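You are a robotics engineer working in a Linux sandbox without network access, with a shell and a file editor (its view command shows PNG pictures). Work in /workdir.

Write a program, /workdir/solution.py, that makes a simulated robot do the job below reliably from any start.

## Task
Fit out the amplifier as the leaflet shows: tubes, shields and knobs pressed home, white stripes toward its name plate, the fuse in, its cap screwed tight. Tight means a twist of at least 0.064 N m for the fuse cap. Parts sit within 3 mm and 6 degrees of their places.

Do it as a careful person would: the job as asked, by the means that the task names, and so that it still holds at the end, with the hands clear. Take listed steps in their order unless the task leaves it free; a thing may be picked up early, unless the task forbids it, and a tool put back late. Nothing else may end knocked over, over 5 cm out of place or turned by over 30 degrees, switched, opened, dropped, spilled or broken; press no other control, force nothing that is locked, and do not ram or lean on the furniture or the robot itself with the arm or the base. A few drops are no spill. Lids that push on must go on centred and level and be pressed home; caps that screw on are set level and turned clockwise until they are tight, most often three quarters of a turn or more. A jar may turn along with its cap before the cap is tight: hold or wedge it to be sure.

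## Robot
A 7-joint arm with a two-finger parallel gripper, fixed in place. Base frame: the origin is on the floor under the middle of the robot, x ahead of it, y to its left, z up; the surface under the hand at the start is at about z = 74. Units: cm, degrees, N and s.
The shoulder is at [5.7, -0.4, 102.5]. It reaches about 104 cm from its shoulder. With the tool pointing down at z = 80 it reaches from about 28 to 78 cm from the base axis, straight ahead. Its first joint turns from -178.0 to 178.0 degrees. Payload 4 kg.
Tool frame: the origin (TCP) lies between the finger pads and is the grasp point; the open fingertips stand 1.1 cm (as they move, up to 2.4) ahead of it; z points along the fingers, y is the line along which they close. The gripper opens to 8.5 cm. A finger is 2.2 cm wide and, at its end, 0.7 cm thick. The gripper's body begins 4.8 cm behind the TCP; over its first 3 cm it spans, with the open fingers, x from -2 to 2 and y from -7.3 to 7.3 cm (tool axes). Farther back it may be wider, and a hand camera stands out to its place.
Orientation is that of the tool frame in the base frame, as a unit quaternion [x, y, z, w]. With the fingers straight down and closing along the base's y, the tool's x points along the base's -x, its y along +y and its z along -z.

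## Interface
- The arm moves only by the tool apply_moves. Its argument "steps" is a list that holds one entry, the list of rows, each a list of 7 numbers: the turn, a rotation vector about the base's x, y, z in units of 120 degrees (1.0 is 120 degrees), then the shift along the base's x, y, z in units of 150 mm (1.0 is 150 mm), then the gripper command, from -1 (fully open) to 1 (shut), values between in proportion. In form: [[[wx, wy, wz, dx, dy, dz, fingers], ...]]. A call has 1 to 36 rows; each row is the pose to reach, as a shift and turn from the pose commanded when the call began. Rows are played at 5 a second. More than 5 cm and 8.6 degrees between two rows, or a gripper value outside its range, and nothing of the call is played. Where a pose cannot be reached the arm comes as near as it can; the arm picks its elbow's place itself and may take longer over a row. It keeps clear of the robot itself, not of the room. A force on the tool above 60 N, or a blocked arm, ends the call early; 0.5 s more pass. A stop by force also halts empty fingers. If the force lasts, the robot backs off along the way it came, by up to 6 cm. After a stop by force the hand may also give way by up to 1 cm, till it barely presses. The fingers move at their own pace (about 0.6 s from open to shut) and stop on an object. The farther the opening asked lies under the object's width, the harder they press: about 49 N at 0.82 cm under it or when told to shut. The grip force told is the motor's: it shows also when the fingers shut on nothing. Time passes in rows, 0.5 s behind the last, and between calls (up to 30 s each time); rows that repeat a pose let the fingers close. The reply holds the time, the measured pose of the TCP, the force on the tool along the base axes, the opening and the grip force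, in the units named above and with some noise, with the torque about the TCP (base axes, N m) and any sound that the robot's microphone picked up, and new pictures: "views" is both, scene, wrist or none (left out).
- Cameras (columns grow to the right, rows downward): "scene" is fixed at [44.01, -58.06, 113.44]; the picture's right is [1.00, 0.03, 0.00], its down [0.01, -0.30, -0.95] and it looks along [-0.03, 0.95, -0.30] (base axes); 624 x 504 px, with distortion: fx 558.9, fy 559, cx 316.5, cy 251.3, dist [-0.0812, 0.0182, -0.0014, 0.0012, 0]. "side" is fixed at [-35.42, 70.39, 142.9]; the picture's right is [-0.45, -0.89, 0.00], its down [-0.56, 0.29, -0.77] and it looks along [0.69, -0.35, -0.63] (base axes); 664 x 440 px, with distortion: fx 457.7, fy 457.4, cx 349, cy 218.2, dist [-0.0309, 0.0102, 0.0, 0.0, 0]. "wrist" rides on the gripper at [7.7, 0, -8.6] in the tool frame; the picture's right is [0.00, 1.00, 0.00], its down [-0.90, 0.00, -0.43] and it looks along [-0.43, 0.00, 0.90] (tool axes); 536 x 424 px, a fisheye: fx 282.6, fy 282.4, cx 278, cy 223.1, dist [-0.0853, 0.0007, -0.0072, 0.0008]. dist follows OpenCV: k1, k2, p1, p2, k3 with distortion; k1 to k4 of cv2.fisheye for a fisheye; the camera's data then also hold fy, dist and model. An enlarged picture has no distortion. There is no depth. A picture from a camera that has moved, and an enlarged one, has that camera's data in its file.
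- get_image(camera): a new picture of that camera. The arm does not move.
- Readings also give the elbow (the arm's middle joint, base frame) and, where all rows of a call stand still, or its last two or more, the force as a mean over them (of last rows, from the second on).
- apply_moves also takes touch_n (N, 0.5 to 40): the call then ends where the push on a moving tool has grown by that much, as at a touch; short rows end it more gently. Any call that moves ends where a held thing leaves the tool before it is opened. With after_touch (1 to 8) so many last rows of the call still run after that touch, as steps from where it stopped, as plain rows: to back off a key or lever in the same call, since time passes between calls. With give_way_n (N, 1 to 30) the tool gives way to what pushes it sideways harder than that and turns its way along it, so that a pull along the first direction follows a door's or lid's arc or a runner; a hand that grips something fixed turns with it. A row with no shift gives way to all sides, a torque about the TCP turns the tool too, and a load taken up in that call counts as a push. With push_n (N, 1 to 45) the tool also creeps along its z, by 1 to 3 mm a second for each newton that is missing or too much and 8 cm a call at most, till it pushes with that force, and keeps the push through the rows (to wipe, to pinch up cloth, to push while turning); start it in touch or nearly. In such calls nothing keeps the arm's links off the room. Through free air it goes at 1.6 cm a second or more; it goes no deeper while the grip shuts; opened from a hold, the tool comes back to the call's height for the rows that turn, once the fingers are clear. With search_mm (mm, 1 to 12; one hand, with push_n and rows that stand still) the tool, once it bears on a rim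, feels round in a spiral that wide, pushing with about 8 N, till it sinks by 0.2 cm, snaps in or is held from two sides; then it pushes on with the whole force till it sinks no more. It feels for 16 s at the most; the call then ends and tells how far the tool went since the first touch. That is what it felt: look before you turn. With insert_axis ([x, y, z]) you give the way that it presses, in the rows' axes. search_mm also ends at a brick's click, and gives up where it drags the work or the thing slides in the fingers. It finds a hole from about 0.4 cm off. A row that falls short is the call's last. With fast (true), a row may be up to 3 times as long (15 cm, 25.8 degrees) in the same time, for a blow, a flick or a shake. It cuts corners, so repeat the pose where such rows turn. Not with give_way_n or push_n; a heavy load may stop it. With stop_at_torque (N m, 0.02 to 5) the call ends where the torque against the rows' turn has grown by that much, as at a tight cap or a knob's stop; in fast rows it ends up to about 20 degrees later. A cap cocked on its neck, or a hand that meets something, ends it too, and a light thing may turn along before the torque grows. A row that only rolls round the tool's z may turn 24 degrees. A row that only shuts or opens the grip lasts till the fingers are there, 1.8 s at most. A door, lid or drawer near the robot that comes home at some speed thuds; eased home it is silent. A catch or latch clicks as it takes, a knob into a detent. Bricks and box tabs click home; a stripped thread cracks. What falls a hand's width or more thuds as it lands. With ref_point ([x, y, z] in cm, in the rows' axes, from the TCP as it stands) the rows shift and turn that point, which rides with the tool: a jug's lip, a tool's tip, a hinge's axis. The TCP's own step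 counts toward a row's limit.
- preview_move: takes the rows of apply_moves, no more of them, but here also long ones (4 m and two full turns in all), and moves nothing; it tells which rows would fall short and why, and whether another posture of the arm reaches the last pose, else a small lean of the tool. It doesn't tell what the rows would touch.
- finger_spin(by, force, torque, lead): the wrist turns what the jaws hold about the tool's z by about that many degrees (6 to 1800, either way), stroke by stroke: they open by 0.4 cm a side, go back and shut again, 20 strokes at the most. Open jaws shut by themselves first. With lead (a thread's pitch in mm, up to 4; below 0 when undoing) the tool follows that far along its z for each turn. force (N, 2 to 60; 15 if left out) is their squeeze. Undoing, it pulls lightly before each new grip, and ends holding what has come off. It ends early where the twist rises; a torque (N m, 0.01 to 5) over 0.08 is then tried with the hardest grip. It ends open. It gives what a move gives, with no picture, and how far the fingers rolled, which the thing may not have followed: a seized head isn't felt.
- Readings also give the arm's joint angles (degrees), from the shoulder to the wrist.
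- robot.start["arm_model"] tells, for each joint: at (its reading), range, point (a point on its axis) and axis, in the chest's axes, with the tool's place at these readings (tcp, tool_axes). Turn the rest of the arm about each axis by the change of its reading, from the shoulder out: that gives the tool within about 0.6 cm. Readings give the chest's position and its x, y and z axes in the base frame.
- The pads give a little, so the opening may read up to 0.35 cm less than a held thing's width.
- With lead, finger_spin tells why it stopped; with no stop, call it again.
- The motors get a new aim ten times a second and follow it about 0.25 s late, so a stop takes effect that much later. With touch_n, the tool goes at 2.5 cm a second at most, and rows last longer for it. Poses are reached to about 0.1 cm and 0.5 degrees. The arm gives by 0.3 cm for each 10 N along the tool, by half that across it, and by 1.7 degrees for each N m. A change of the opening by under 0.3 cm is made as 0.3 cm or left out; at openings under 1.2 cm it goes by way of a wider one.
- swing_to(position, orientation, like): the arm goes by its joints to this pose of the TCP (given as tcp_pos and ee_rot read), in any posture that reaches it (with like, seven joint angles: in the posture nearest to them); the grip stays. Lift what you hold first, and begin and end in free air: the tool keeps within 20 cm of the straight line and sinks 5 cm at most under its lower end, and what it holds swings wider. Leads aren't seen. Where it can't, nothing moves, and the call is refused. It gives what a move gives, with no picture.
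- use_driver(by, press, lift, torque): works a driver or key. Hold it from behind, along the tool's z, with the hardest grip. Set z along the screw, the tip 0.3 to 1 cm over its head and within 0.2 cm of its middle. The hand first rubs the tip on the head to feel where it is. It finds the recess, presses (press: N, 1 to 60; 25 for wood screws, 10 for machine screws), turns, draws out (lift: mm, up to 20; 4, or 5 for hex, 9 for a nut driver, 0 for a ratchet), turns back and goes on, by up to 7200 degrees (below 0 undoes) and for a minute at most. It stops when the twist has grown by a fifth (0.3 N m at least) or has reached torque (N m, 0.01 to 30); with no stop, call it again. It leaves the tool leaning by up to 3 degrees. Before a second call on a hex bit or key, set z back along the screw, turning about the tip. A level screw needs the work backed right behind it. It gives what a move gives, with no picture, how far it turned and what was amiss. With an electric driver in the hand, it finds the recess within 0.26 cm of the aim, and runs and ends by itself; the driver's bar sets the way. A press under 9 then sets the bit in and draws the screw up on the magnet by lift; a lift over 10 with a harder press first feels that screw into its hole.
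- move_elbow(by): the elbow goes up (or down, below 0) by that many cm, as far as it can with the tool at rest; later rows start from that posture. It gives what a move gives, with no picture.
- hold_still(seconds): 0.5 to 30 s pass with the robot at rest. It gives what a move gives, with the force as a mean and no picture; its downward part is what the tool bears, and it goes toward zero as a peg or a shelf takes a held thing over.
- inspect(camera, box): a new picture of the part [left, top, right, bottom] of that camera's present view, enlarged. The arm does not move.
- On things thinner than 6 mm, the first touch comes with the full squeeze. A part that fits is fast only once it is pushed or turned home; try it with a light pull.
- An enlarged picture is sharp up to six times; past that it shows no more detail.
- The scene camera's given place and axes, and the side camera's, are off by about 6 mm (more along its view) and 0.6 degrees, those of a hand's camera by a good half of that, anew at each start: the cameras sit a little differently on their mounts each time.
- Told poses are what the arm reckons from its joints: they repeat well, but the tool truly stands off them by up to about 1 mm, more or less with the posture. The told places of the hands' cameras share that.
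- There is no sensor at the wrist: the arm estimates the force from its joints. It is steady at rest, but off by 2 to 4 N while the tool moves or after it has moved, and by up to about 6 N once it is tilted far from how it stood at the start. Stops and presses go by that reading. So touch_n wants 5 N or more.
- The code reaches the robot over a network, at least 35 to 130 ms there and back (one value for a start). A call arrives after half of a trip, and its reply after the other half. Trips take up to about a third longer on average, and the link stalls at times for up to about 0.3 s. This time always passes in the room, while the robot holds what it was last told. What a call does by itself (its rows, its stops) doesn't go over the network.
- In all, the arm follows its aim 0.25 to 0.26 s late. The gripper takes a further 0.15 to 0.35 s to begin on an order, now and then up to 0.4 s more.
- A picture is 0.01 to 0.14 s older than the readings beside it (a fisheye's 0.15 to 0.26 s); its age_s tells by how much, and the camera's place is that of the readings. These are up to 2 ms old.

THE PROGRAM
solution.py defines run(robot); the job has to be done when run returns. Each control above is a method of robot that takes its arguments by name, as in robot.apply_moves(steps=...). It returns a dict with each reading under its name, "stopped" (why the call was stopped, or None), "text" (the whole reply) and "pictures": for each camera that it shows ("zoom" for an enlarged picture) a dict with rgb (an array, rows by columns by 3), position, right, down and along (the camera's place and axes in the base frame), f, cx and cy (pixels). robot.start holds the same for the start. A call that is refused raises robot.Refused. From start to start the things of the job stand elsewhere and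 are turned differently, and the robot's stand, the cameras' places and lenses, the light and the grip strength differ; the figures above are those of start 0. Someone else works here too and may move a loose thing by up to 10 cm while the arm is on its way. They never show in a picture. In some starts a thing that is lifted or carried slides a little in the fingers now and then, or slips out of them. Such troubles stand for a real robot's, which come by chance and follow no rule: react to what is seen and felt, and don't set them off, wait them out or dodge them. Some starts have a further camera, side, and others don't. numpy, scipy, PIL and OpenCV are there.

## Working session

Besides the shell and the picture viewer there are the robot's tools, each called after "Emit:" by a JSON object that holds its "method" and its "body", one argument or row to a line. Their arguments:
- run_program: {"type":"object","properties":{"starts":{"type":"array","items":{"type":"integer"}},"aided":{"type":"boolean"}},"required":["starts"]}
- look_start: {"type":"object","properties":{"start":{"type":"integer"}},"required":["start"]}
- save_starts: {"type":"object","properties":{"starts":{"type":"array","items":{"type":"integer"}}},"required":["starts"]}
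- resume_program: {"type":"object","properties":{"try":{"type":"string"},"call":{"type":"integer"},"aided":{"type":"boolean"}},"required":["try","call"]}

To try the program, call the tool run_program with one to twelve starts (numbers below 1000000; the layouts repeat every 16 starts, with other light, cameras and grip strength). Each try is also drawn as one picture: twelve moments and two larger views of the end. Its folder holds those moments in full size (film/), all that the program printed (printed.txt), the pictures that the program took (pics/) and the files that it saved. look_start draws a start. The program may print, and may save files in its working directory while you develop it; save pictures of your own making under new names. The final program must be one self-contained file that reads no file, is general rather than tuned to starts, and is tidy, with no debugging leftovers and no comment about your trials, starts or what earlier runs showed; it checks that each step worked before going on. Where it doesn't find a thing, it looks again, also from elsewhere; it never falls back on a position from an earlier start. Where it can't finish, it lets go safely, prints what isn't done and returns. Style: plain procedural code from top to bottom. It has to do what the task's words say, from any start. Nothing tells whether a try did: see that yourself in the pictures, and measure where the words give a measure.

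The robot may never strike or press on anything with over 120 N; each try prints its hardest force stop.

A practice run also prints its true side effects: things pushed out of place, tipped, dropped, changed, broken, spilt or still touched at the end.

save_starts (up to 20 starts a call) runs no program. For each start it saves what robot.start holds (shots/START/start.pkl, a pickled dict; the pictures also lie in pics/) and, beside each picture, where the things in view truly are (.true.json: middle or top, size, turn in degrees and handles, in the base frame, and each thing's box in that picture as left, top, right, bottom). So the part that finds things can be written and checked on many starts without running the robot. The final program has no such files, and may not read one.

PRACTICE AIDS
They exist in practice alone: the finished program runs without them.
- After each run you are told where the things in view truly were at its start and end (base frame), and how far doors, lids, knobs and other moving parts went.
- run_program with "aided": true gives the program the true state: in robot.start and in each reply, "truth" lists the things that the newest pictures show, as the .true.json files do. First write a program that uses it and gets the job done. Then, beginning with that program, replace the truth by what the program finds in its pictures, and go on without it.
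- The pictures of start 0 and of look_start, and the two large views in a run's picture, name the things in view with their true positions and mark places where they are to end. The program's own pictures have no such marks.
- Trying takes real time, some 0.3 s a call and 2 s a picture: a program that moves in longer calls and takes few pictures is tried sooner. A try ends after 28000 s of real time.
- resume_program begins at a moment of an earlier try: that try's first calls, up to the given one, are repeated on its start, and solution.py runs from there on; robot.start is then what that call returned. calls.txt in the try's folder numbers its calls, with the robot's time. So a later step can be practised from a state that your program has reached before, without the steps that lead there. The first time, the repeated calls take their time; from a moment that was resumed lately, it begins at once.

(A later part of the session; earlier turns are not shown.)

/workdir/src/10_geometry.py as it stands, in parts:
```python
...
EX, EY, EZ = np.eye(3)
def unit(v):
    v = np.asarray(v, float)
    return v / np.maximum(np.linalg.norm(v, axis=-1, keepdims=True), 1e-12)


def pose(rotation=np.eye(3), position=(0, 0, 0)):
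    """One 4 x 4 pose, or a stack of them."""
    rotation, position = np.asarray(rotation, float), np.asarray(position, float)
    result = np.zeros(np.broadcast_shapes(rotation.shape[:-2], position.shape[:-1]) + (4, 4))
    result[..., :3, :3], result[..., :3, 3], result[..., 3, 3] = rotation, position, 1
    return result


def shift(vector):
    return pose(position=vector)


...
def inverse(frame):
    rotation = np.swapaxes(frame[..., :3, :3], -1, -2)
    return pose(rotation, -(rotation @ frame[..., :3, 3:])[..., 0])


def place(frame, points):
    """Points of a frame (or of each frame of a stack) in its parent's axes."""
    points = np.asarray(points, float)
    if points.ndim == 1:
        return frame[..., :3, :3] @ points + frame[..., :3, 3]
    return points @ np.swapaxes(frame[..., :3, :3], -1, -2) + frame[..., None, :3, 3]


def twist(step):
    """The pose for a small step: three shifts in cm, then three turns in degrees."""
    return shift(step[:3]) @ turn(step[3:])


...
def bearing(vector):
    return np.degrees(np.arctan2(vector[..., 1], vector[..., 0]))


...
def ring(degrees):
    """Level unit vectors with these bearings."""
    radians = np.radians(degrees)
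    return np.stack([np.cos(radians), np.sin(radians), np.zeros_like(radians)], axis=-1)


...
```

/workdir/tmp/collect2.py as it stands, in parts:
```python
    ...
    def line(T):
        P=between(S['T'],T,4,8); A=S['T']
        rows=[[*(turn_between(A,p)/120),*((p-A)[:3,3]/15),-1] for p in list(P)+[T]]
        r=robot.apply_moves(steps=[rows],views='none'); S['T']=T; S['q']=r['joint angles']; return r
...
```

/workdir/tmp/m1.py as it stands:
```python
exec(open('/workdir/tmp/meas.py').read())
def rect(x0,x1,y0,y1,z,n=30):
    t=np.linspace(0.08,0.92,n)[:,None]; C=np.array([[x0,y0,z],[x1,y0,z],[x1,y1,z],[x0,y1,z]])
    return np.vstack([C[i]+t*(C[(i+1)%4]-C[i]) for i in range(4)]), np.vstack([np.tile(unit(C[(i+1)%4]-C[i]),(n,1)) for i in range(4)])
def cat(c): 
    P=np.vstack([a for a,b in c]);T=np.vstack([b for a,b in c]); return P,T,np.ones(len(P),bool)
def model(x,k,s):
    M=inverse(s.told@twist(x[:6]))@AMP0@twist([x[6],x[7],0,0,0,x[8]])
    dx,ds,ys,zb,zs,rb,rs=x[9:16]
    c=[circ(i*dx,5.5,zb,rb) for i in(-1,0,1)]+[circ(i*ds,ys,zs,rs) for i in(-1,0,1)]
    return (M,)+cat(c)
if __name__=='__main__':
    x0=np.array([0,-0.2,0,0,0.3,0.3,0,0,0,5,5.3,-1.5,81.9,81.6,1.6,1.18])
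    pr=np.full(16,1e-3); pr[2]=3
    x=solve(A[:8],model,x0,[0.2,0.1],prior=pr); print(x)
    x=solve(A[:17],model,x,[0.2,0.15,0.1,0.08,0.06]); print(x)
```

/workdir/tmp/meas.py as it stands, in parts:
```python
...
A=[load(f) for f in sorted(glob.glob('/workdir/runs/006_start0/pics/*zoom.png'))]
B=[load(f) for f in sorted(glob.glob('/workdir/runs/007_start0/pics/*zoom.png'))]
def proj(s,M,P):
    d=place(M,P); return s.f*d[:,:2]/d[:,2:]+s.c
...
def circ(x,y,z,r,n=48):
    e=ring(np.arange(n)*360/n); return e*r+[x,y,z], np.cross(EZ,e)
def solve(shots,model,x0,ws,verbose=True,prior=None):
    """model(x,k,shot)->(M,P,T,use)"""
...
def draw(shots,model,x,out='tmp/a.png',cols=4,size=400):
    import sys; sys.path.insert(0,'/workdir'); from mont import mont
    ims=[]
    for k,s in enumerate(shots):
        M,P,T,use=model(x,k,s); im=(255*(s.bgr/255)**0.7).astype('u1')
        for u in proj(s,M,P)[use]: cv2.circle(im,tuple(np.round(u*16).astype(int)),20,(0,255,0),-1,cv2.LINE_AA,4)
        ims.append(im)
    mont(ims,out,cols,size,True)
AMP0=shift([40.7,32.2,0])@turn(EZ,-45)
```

```bash
cd /workdir; cat > tmp/m2.py <<'E'
__name__='x'
exec(open('/workdir/tmp/m1.py').read())
v0=dict(dx=5.2,ds=5.5,ys=-1.8,zb=81.43,zs=81.12,rb=1.65,rs=1.22,ib=1.06,is_=0.73,yb=5.5,zc=80.2,hx=-12.5,hy=-5.0,hz=82.1,hr=0.66,hi=0.45,fr=1.05,fz=80.6,sx1=7,sx2=13.5,sy=-7.2,sr=0.3,rackz=76.6,rh=1.0,rx=-31.5,ry=0,bz=75.2,r0=-34,r1=-22,r2=10.5)
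names=list(v0); n=len(names); S=A[:30]
def sil(x,y,z0,z1,r,eye,n=20):
    d=eye[:2]-[x,y]; a=np.degrees(np.arctan2(d[1],d[0])); b=np.degrees(np.arccos(min(1,r/np.linalg.norm(d))))
    P=np.vstack([ring(np.array(a+s*b))*r+[x,y,0]+np.linspace(z0,z1,n)[:,None]*EZ for s in(-1,1)]); return P,np.tile(EZ,(2*n,1))
def model2(x,k,s):
    M=inverse(shift(x[9+n+3*k:12+n+3*k])@s.told@twist(x[:6]))@AMP0@twist([x[6],x[7],0,0,0,x[8]])
    v=SimpleNamespace(**dict(zip(names,x[9:]))); eye=inverse(M)[:3,3]
    c=[]
    if k<17:
        c+=[circ(i*v.dx,v.yb,v.zb,v.rb) for i in(-1,0,1)]+[circ(i*v.ds,v.ys,v.zs,v.rs) for i in(-1,0,1)]
    if 11<=k<17: c+=[circ(0,v.yb,v.zb,v.ib),circ(0,v.ys,v.zs,v.is_)]
    if k<11: c+=[rect(-17,17,-10,10,v.zc,60)]
    if 8<=k<11 or 17<=k<20: c+=[circ(v.hx,v.hy,v.hz,v.hr),circ(v.hx,v.hy,v.fz,v.fr),sil(v.hx,v.hy,81,82,v.hr,eye),circ(v.hx,v.hy,v.hz,v.hi)]
    if k in(1,7,9,10,20,22,23): c+=[sil(v.sx1,v.sy,80.6,81.4,v.sr,eye),sil(v.sx2,v.sy,80.6,81.4,v.sr,eye)]
    if k>=25: c+=[circ(v.rx,v.ry,v.rackz,v.rh)]
    if k>=27: c+=[rect(v.r0,v.r1,-v.r2,v.r2,v.rackz),rect(-17,17,-10,10,v.zc,60)]
    if not c: c=[circ(0,0,0,1)]
    return (M,)+cat(c)
x=np.r_[[-0.03,-0.36,-0.4,-0.136,0.515,0.235,0.03,-0.03,0.1],list(v0.values()),np.zeros(3*len(S))]
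pr=np.r_[np.full(9+n,1e-3),np.full(3*len(S),0.5)]
x=solve(S,model2,x,[0.25,0.15,0.1,0.06],prior=pr); print(x[:9]); print({k:round(float(a),3) for k,a in zip(names,x[9:])}); print(x[9+n:].reshape(-1,3).T)
np.save('tmp/x2.npy',x)
idx=[8,9,11,14,17,19,22,27]
draw([S[i] for i in idx],lambda x,k,s:model2(x,idx[k],s),x)
E
time python3 tmp/m2.py 2>&1 | grep -v Warn
```

```text
  return _methods._mean(a, axis=axis, dtype=dtype,
  ret = ret.dtype.type(ret / rcount)
median abs resid mm [0.016 0.021 0.027 0.026 0.022 0.033 0.024 0.028 0.055 0.099 0.112 0.092 0.02  0.064 0.028 0.02  0.098 0.027 0.02  0.022 0.054 0.091 0.012 0.036   nan 0.027 0.019 0.031 0.041 0.022]
[ 0.063 -0.349 -0.476 -0.044  0.302  0.27   0.042 -0.018  0.062]
{'dx': 5.231, 'ds': 5.529, 'ys': -1.827, 'zb': 81.38, 'zs': 81.083, 'rb': 1.663, 'rs': 1.23, 'ib': 1.014, 'is_': 0.693, 'yb': 5.512, 'zc': 80.072, 'hx': -12.486, 'hy': -5.043, 'hz': 81.921, 'hr': 0.681, 'hi': 0.465, 'fr': 1.099, 'fz': 80.514, 'sx1': 7.037, 'sx2': 13.604, 'sy': -7.26, 'sr': 0.292, 'rackz': 76.282, 'rh': 1.034, 'rx': -31.799, 'ry': 0.167, 'bz': 75.2, 'r0': -34.283, 'r1': -22.12, 'r2': 10.614}
[[ 0.005 -0.003  0.023 -0.01   0.01   0.035  0.017  0.003 -0.031 -0.046  0.088  0.039  0.041  0.069 -0.019  0.026 -0.028 -0.012 -0.008 -0.02  -0.     0.402 -0.048  0.092 -0.    -0.001  0.1   -0.111
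  -0.347 -0.067]
 [ 0.009  0.012  0.013 -0.011 -0.001  0.006  0.013 -0.023  0.01   0.027 -0.009 -0.01  -0.065 -0.049 -0.024 -0.004 -0.047 -0.106 -0.039  0.007  0.009  0.659  0.115  0.001  0.     0.364  0.354  0.255
   0.327  0.005]
 [ 0.008 -0.016  0.059  0.02  -0.013  0.039  0.01   0.029  0.07  -0.058 -0.014 -0.     0.065 -0.012 -0.04   0.024 -0.073 -0.121 -0.218 -0.157  0.     0.    -0.     0.     0.    -0.563 -0.558 -0.025
   0.188  0.151]]
real	1m11.483s
user	1m22.097s
sys	0m0.230s
```

View /workdir/tmp/a.png

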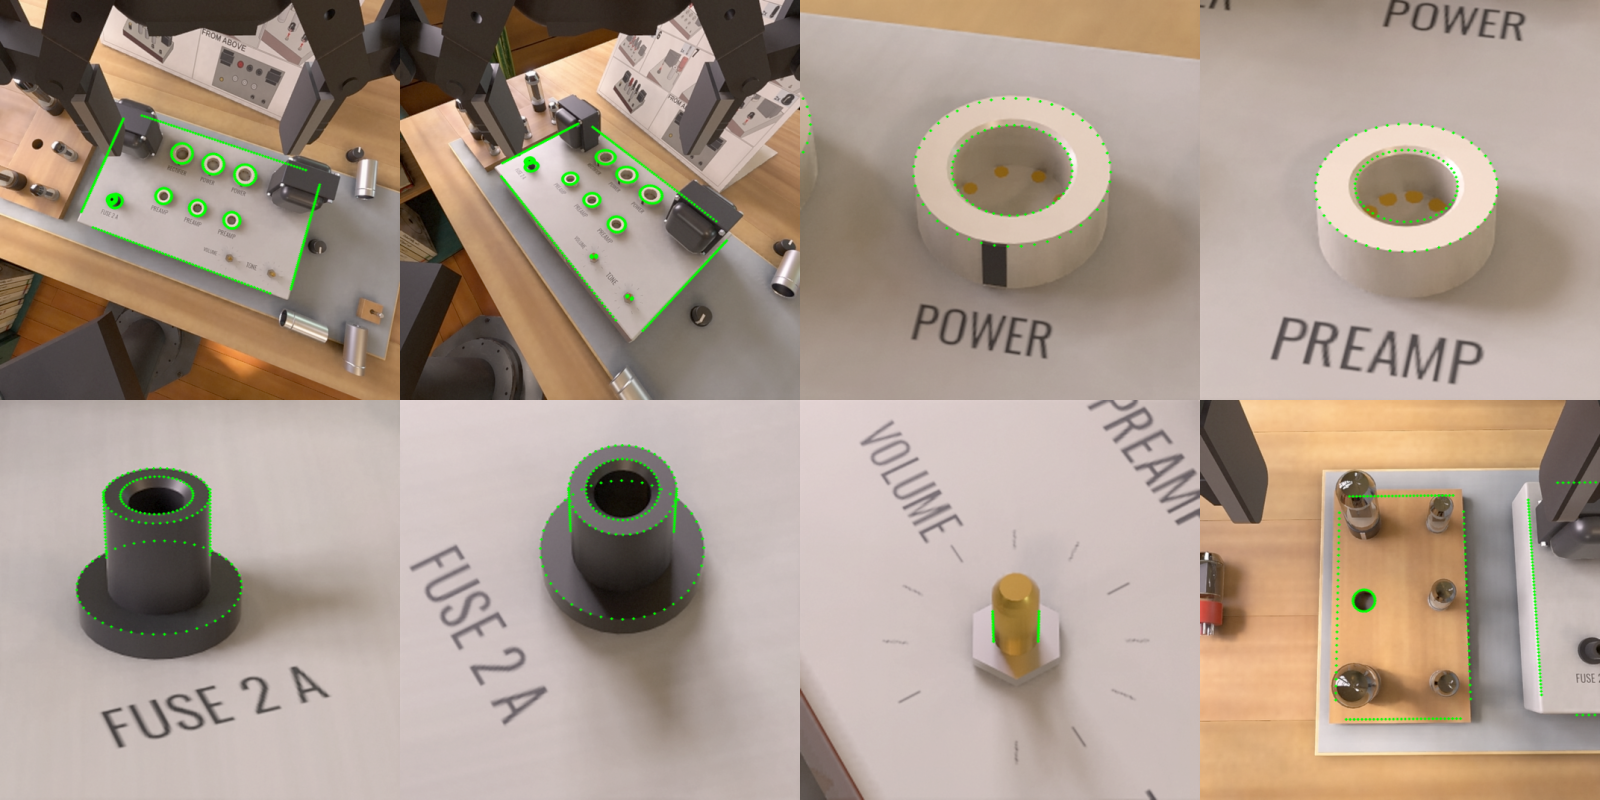

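```bash
cd /workdir; cat > tmp/m3.py <<'E'
__name__='x'
exec(open('/workdir/tmp/m1.py').read())
def model3(x,k,s):
    M=inverse(s.told@twist(x[:6]))@AMP0@twist([x[6],x[7],x[9],0,0,x[8]])
    c=[circ(i*5.2,5.5,81.4,x[10]) for i in(-1,0,1)]+[circ(i*5.5,-1.8,81.1,x[11]) for i in(-1,0,1)]
    return (M,)+cat(c)
x=np.array([-0.03,-0.36,-0.4,-0.136,0.515,0.235,0.03,-0.03,0.1,0,1.65,1.22])
x=solve(A[:11],model3,x,[0.15,0.1,0.06]); print(x)
np.save('tmp/x3.npy',x)
def ortho(s,F,ext,sc,lab=1):
    a,b=np.meshgrid(np.arange(ext[0]*sc,ext[1]*sc)/sc,np.arange(ext[3]*sc,ext[2]*sc,-1)/sc)
    u=proj(s,inverse(s.told@twist(x[:6]))@AMP0@twist([x[6],x[7],x[9],0,0,x[8]])@F,np.c_[a.ravel(),b.ravel(),0*a.ravel()]).reshape(a.shape+(2,)).astype('f4')
    o=cv2.remap(s.bgr,u[...,0],u[...,1],cv2.INTER_CUBIC); o=(255*(o/255.)**0.65).astype('u1'); g=o.copy()
    for k in np.arange(np.ceil(ext[0]/lab)*lab,ext[1],lab):
        X=int(round((k-ext[0])*sc)); cv2.line(g,(X,0),(X,9999),(0,255,0),1); cv2.putText(o,'%g'%k,(X+1,10),0,.35,(0,0,255))
    for k in np.arange(np.ceil(ext[2]/lab)*lab,ext[3],lab):
        Y=int(round((ext[3]-k)*sc)); cv2.line(g,(0,Y),(9999,Y),(0,255,0),1); cv2.putText(o,'%g'%k,(1,Y-1),0,.35,(0,0,255))
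    return cv2.addWeighted(o,0.75,g,0.25,0)
if 1:
    ims=[ortho(A[27],shift([0,0,76.6]),[-37,-19,-15,15],24,2),ortho(A[8],shift([0,0,87.2]),[6,19,-1,14],48,1),ortho(B[6],shift([0,0,76.4]),[29,34,-10.5,-4.5],120,0.5)]
    cv2.imwrite('tmp/a.png',np.hstack(ims))
E
python3 tmp/m3.py 2>&1 | grep -v Warn
```

```text
median abs resid mm [0.042 0.082 0.057 0.117 0.038 0.071 0.091 0.081 0.04  0.05  0.14 ]
[-0.028 -0.363 -0.374 -0.13   0.509  0.293  0.029 -0.03   0.08   0.02   1.654  1.223]
```

View /workdir/tmp/a.png

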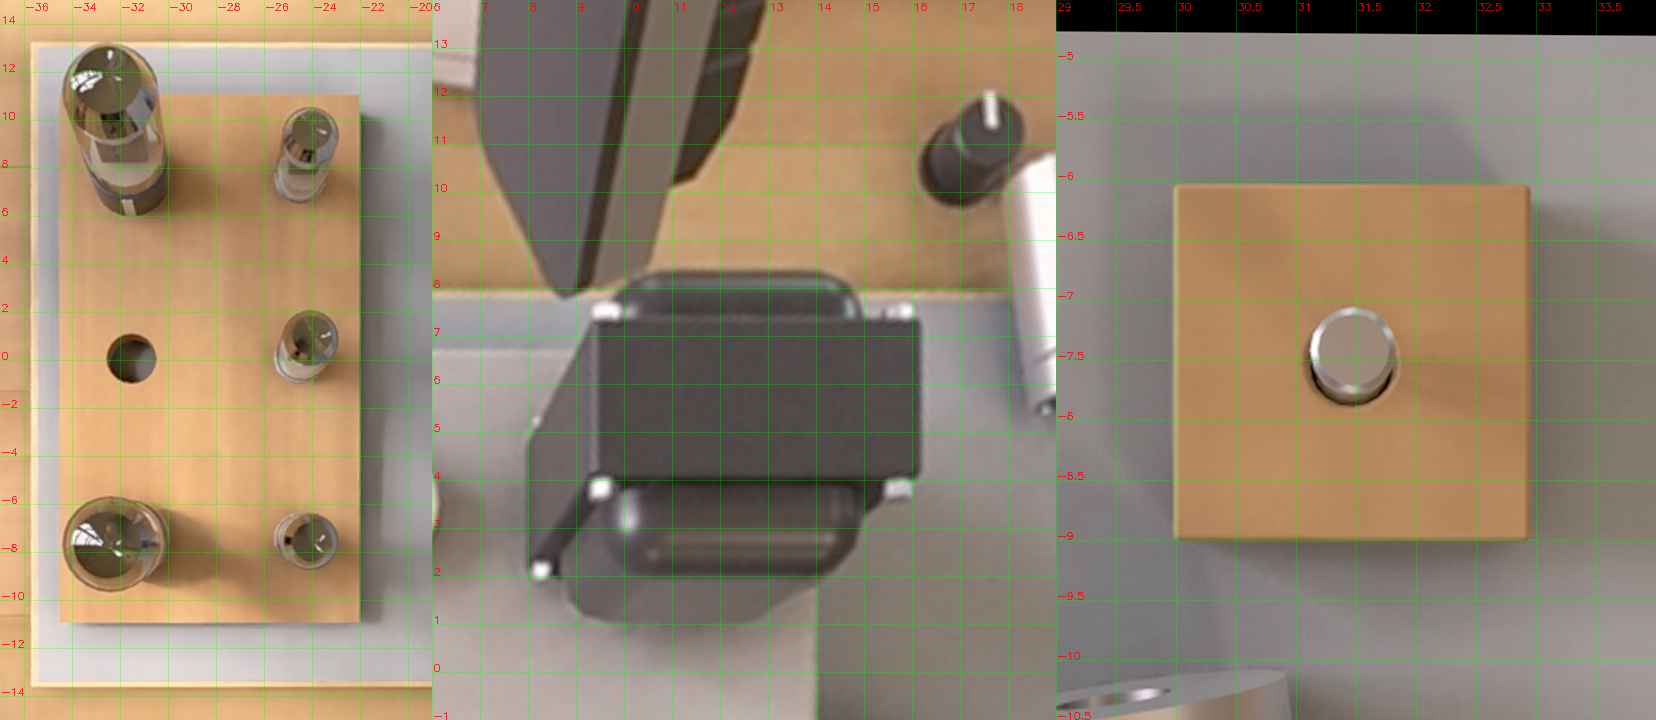

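```bash
cd /workdir; sed -i 's/^if 1:/if 0:/' tmp/m3.py; cat > tmp/m4.py <<'E'
exec(open('/workdir/tmp/m3.py').read())
AMP=AMP0@twist([x[6],x[7],x[9],0,0,x[8]])
def side(s,o,u,ext,sc,lab=0.5):
    eye=place(inverse(AMP),(s.told@twist(x[:6]))[:3,3]); u=unit(u)
    X=unit(np.cross(u,eye-o)); F=pose(np.array([X,u,np.cross(X,u)]).T,o)
    return ortho(s,F,ext,sc,lab)
def pad(ims):
    H=max(i.shape[0] for i in ims); return np.hstack([cv2.copyMakeBorder(i,0,H-i.shape[0],0,4,0) for i in ims])
if __name__=='x':
  ims=[side(B[0],np.array([-31.5,-7.5,75.6]),EZ,[-2.2,2.2,0,11],85),side(A[31],np.array([-46.9,1.1-4.05,75.6]),ring(np.array(91.)),[-2.2,2.2,-1,9],93),side(B[2],np.array([-24.5,-7.5,75.9]),EZ,[-1.5,1.5,-0.3,6.2],140),side(B[17],np.array([29.9,-13.5,76.6])-3.2*ring(np.array(95.)),ring(np.array(95.)),[-1.9,1.9,-0.5,7],124)]
  cv2.imwrite('tmp/a.png',pad(ims))
E
python3 tmp/m4.py 2>&1 | grep -v Warn
```

```text
median abs resid mm [0.042 0.082 0.057 0.117 0.038 0.071 0.091 0.081 0.04  0.05  0.14 ]
[-0.028 -0.363 -0.374 -0.13   0.509  0.293  0.029 -0.03   0.08   0.02   1.654  1.223]
```

View /workdir/tmp/a.png

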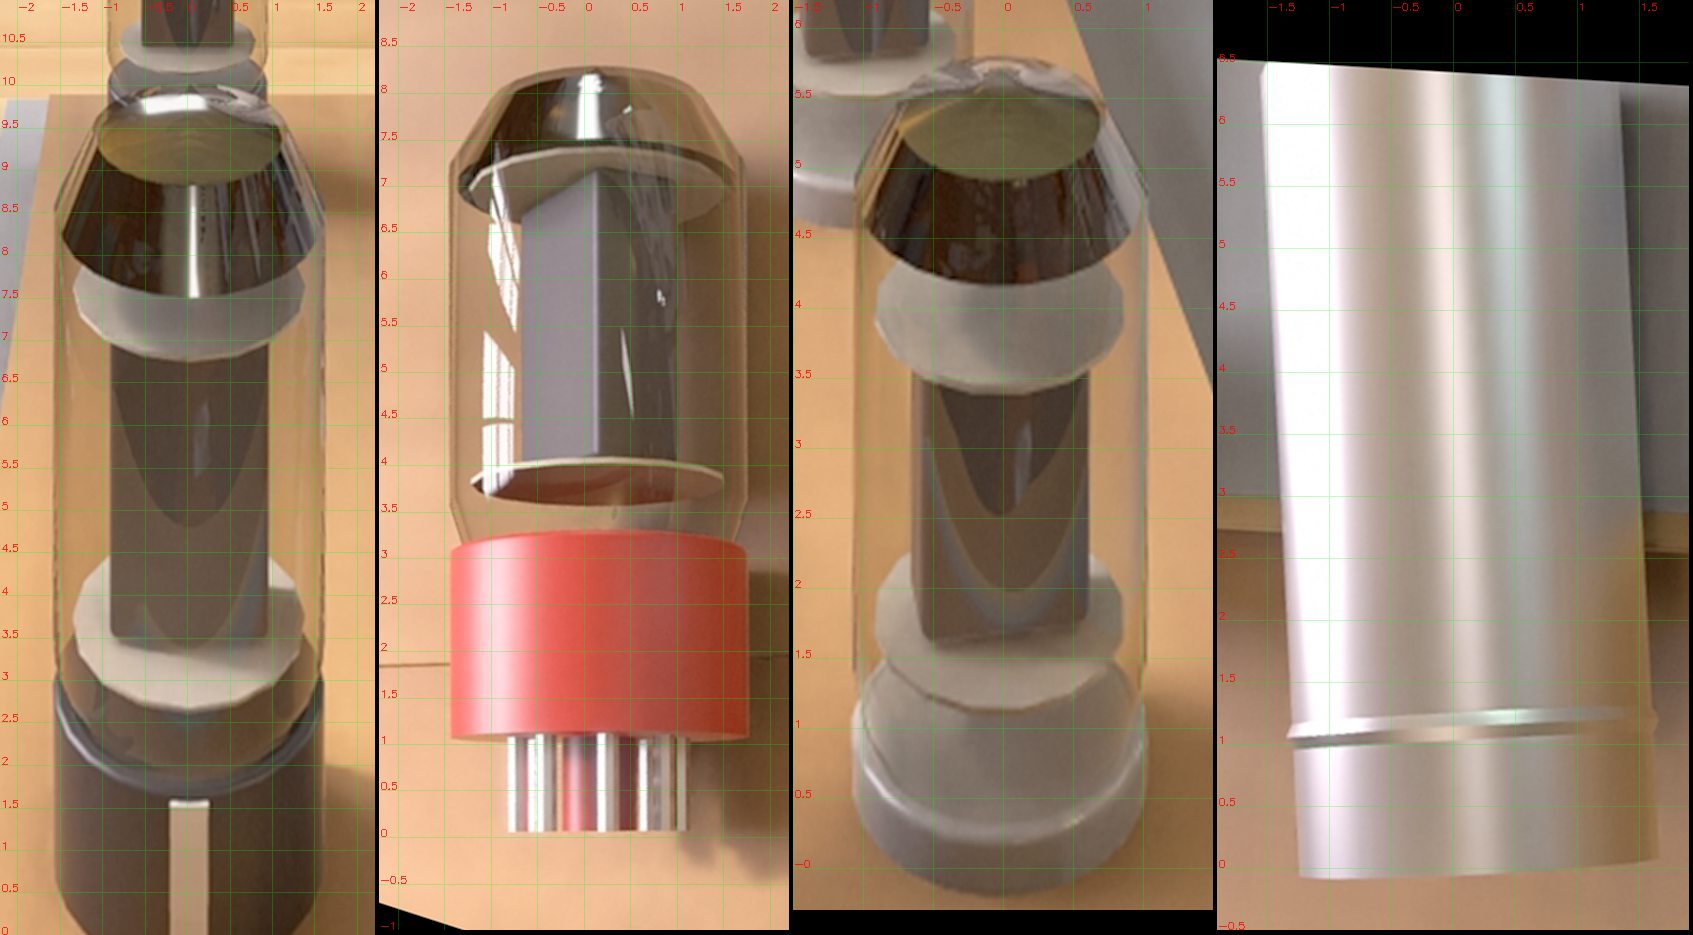

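```bash
cd /workdir; cat > tmp/m5.py <<'E'
exec(open('/workdir/tmp/m4.py').read().replace("if __name__=='x'","if 0"))
def hidden_by(pieces, points, eye):
    low, high, first_r, last_r = np.array(pieces).T[:, :, None]
    rays = eye - points
    ends = (np.stack([low + 0.01, high - 0.01]) - points[:, 2]) / (rays[:, 2] + 1e-9)
    enter, leave = np.maximum(ends.min(0), 0), np.minimum(ends.max(0), 1)
    closest = -np.sum(points[:, :2] * rays[:, :2], 1) / (np.sum(rays[:, :2] ** 2, 1) + 1e-9)
    spots = points + np.stack([enter, leave, np.clip(closest, enter, leave)])[..., None] * rays
    radius = first_r + (last_r - first_r) * (spots[..., 2] - low) / (high - low)
    return np.any((enter < leave) & (np.hypot(spots[..., 0], spots[..., 1]) < radius - 0.02), axis=(0, 1))
def wall(p,eye,n=14):
    z0,z1,r0,r1=p; k=(r1-r0)/(z1-z0); re=r0+k*(eye[2]-z0)
    b=np.degrees(np.arccos(np.clip(re/np.hypot(*eye[:2]),-1,1))); e=ring(bearing(eye)+np.array([-b,b]))
    t=np.linspace(.1,.9,n)
    P=e[:,None]*(r0+t*(r1-r0))[:,None]+(z0+t*(z1-z0))[:,None]*EZ
    return P.reshape(-1,3),np.repeat(unit(e*k+EZ),n,0)
def fitpart(title,S,o,u,v0,fn,free=5,ws=(0.12,0.08,0.05,0.04),perview=0.3):
    names=list(v0); n=len(names); u=unit(u); X=unit(np.cross(u,[0.3,0.2,1]) if abs(u[2])<.9 else EX); F=pose(np.array([X,np.cross(u,X),u]).T,o)
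    def m(y,k,s):
        v=SimpleNamespace(**dict(zip(names,y[5:])))
        M=inverse(shift(y[5+n+3*k:8+n+3*k])@s.told@twist(x[:6]))@AMP@F@twist(np.r_[y[:5],0]); eye=inverse(M)[:3,3]
        solid,rims,walls=fn(v)
        P,T,_=cat([circ(0,0,z,r,60) for z,r in rims]+[wall(p,eye) for p in walls])
        return M,P,T,~hidden_by(solid,P,eye)
    y=np.r_[np.zeros(5),list(v0.values()),np.zeros(3*len(S))]
    pr=np.r_[np.full(5,1e-3),np.full(n,2e-2),np.full(3*len(S),perview)]
    if free<5: pr[2:5]=[0.3,3,3]
    y=solve(S,m,y,ws,prior=pr); print(title,y[:5],{k:round(float(a),3) for k,a in zip(names,y[5:])},np.abs(y[5+n:]).max().round(2))
    return [(s,(lambda y_,k_,s_,k=k:m(y,k,s_))) for k,s in enumerate(S)]
def big(v):
    solid=[(1,v.zb,v.rb,v.rb),(v.d1-.08,v.d1,v.rd,v.rd),(v.d1,v.d2,.7,.7),(v.d2-.08,v.d2,v.rd,v.rd),(v.g0,v.g1,v.q0,v.q1),(0,1,.9,.9)]
    return solid,[(1,v.rb),(v.zb,v.rb),(v.d1,v.rd),(v.d2,v.rd),(v.g0,v.q0),(v.g1,v.q1)],[solid[0],solid[4],(3.5,v.g0,v.rg,v.rg)]
D=[]
D+=fitpart('power',B[:2],np.array([-31.5,-7.5,75.6]),EZ,dict(zb=3,rb=1.575,d1=3.7,d2=7.6,rd=1.35,g0=8.3,g1=9.35,q0=1.5,q1=1.05,rg=1.575),big,2)
D+=fitpart('rect',A[30:33],np.array([-46.95,1.15-4.05,75.6]),ring(np.array(91.)),dict(zb=3,rb=1.575,d1=3.75,d2=6.7,rd=1.35,g0=6.95,g1=7.7,q0=1.5,q1=1.05,rg=1.575),big)[:2]
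def small(v):
    solid=[(.7,v.zb,v.rb,v.rb),(v.d1-.08,v.d1,v.rd,v.rd),(v.d1,v.d2,.5,.5),(v.d2-.08,v.d2,v.rd,v.rd),(v.g0,v.g1,v.q0,v.q1)]
    return solid,[(.7,v.rb),(v.d1,v.rd),(v.d2,v.rd),(v.g0,v.q0),(v.g1,v.q1)],[solid[4],(1.4,v.g0,v.rg,v.rg)]
D+=fitpart('small',B[2:4],np.array([-24.5,-7.5,75.9]),EZ,dict(zb=1.1,rb=1.04,d1=1.7,d2=3.95,rd=.87,g0=4.65,g1=5.3,q0=.97,q1=.7,rg=1.04),small,2)
def fuse(v):
    solid=[(v.c,v.t-.05,v.r,v.r),(v.t-.05,v.t,v.r,v.q)]
    return solid,[(v.c,v.r),(v.t,v.q)],[solid[0],(1.3,v.c,v.g,v.g)]
D+=fitpart('fuse',B[6:9],np.array([31.5,-7.5,75.2]),EZ,dict(c=2.6,t=3.2,r=.315,q=.26,g=.29),fuse,2,perview=1)[1:]
def cap(v):
    solid=[(0,v.c,v.r,v.r),(v.c,v.t,v.q,v.q)]
    return solid,[(0,v.r),(0,v.i),(v.t,v.q)],solid
D+=fitpart('cap',B[9:12],np.array([38.55,2.75,77.0]),-EZ,dict(c=1.2,t=3,r=1.1,q=1.15,i=.8),cap,2,perview=1)[:2]
def knob(v):
    solid=[(0,v.c,v.r,v.r),(v.c,v.t,v.q,v.p)]
    return solid,[(0,v.r),(v.c,v.r),(v.t,v.p)],solid
D+=fitpart('knob',B[12:15],np.array([20.93,-0.56,75.2]),EZ,dict(c=.3,t=1.85,r=1.25,q=1.07,p=1.02),knob,2,perview=1)
def shield(v):
    solid=[(0,v.t,v.r,v.r)]
    return solid,[(0,v.r),(0,v.i),(v.t,v.r),(v.t,v.h),(v.b,v.r+.03)],solid
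D+=fitpart('shield',B[15:19],np.array([29.85,-13.5,76.62])-3.2*ring(np.array(96.5)),ring(np.array(96.5)),dict(t=6.4,r=1.44,i=1.28,h=.5,b=1.1),shield,ws=(0.15,0.12,0.08,0.05,0.04))[1:]
draw([d[0] for d in D],lambda y,k,s:D[k][1](y,k,s),None,cols=4,size=380)
E
python3 tmp/m5.py 2>&1 | grep -v Warn
```

```text
median abs resid mm [0.042 0.082 0.057 0.117 0.038 0.071 0.091 0.081 0.04  0.05  0.14 ]
[-0.028 -0.363 -0.374 -0.13   0.509  0.293  0.029 -0.03   0.08   0.02   1.654  1.223]
median abs resid mm [0.051 0.041]
power [ 0.007  0.023 -0.004  0.001  0.001] {'zb': 2.95, 'rb': 1.579, 'd1': 3.728, 'd2': 7.588, 'rd': 1.355, 'g0': 8.33, 'g1': 9.374, 'q0': 1.444, 'q1': 1.08, 'rg': 1.598} 0.01
median abs resid mm [0.15  0.1   0.088]
rect [ 0.154  0.044  0.04   0.794 -1.169] {'zb': 2.992, 'rb': 1.58, 'd1': 3.665, 'd2': 6.783, 'rd': 1.434, 'g0': 6.808, 'g1': 7.689, 'q0': 1.555, 'q1': 1.019, 'rg': 1.455} 0.12
median abs resid mm [0.038 0.029]
small [-0.029  0.016 -0.011  0.     0.   ] {'zb': 1.1, 'rb': 1.052, 'd1': 1.851, 'd2': 4.0, 'rd': 0.89, 'g0': 4.682, 'g1': 5.357, 'q0': 0.871, 'q1': 0.717, 'rg': 1.053} 0.02
median abs resid mm [0.081 0.019 0.02 ]
fuse [-0.01  -0.032  0.    -0.    -0.   ] {'c': 2.614, 't': 3.229, 'r': 0.317, 'q': 0.271, 'g': 0.304} 0.08
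median abs resid mm [0.027 0.036 0.023]
cap [ 0.014  0.091  0.004  0.    -0.   ] {'c': 1.2, 't': 2.917, 'r': 1.146, 'q': 1.143, 'i': 0.813} 0.11
median abs resid mm [0.03  0.054 0.043]
knob [0.006 0.071 0.014 0.    0.   ] {'c': 0.4, 't': 1.814, 'r': 1.234, 'q': 1.072, 'p': 1.038} 0.26
median abs resid mm [0.024 0.131 0.031 0.03 ]
shield [ 0.23  -0.031  0.019  0.525 -1.827] {'t': 6.435, 'r': 1.438, 'i': 1.334, 'h': 0.491, 'b': 1.097} 0.35
```

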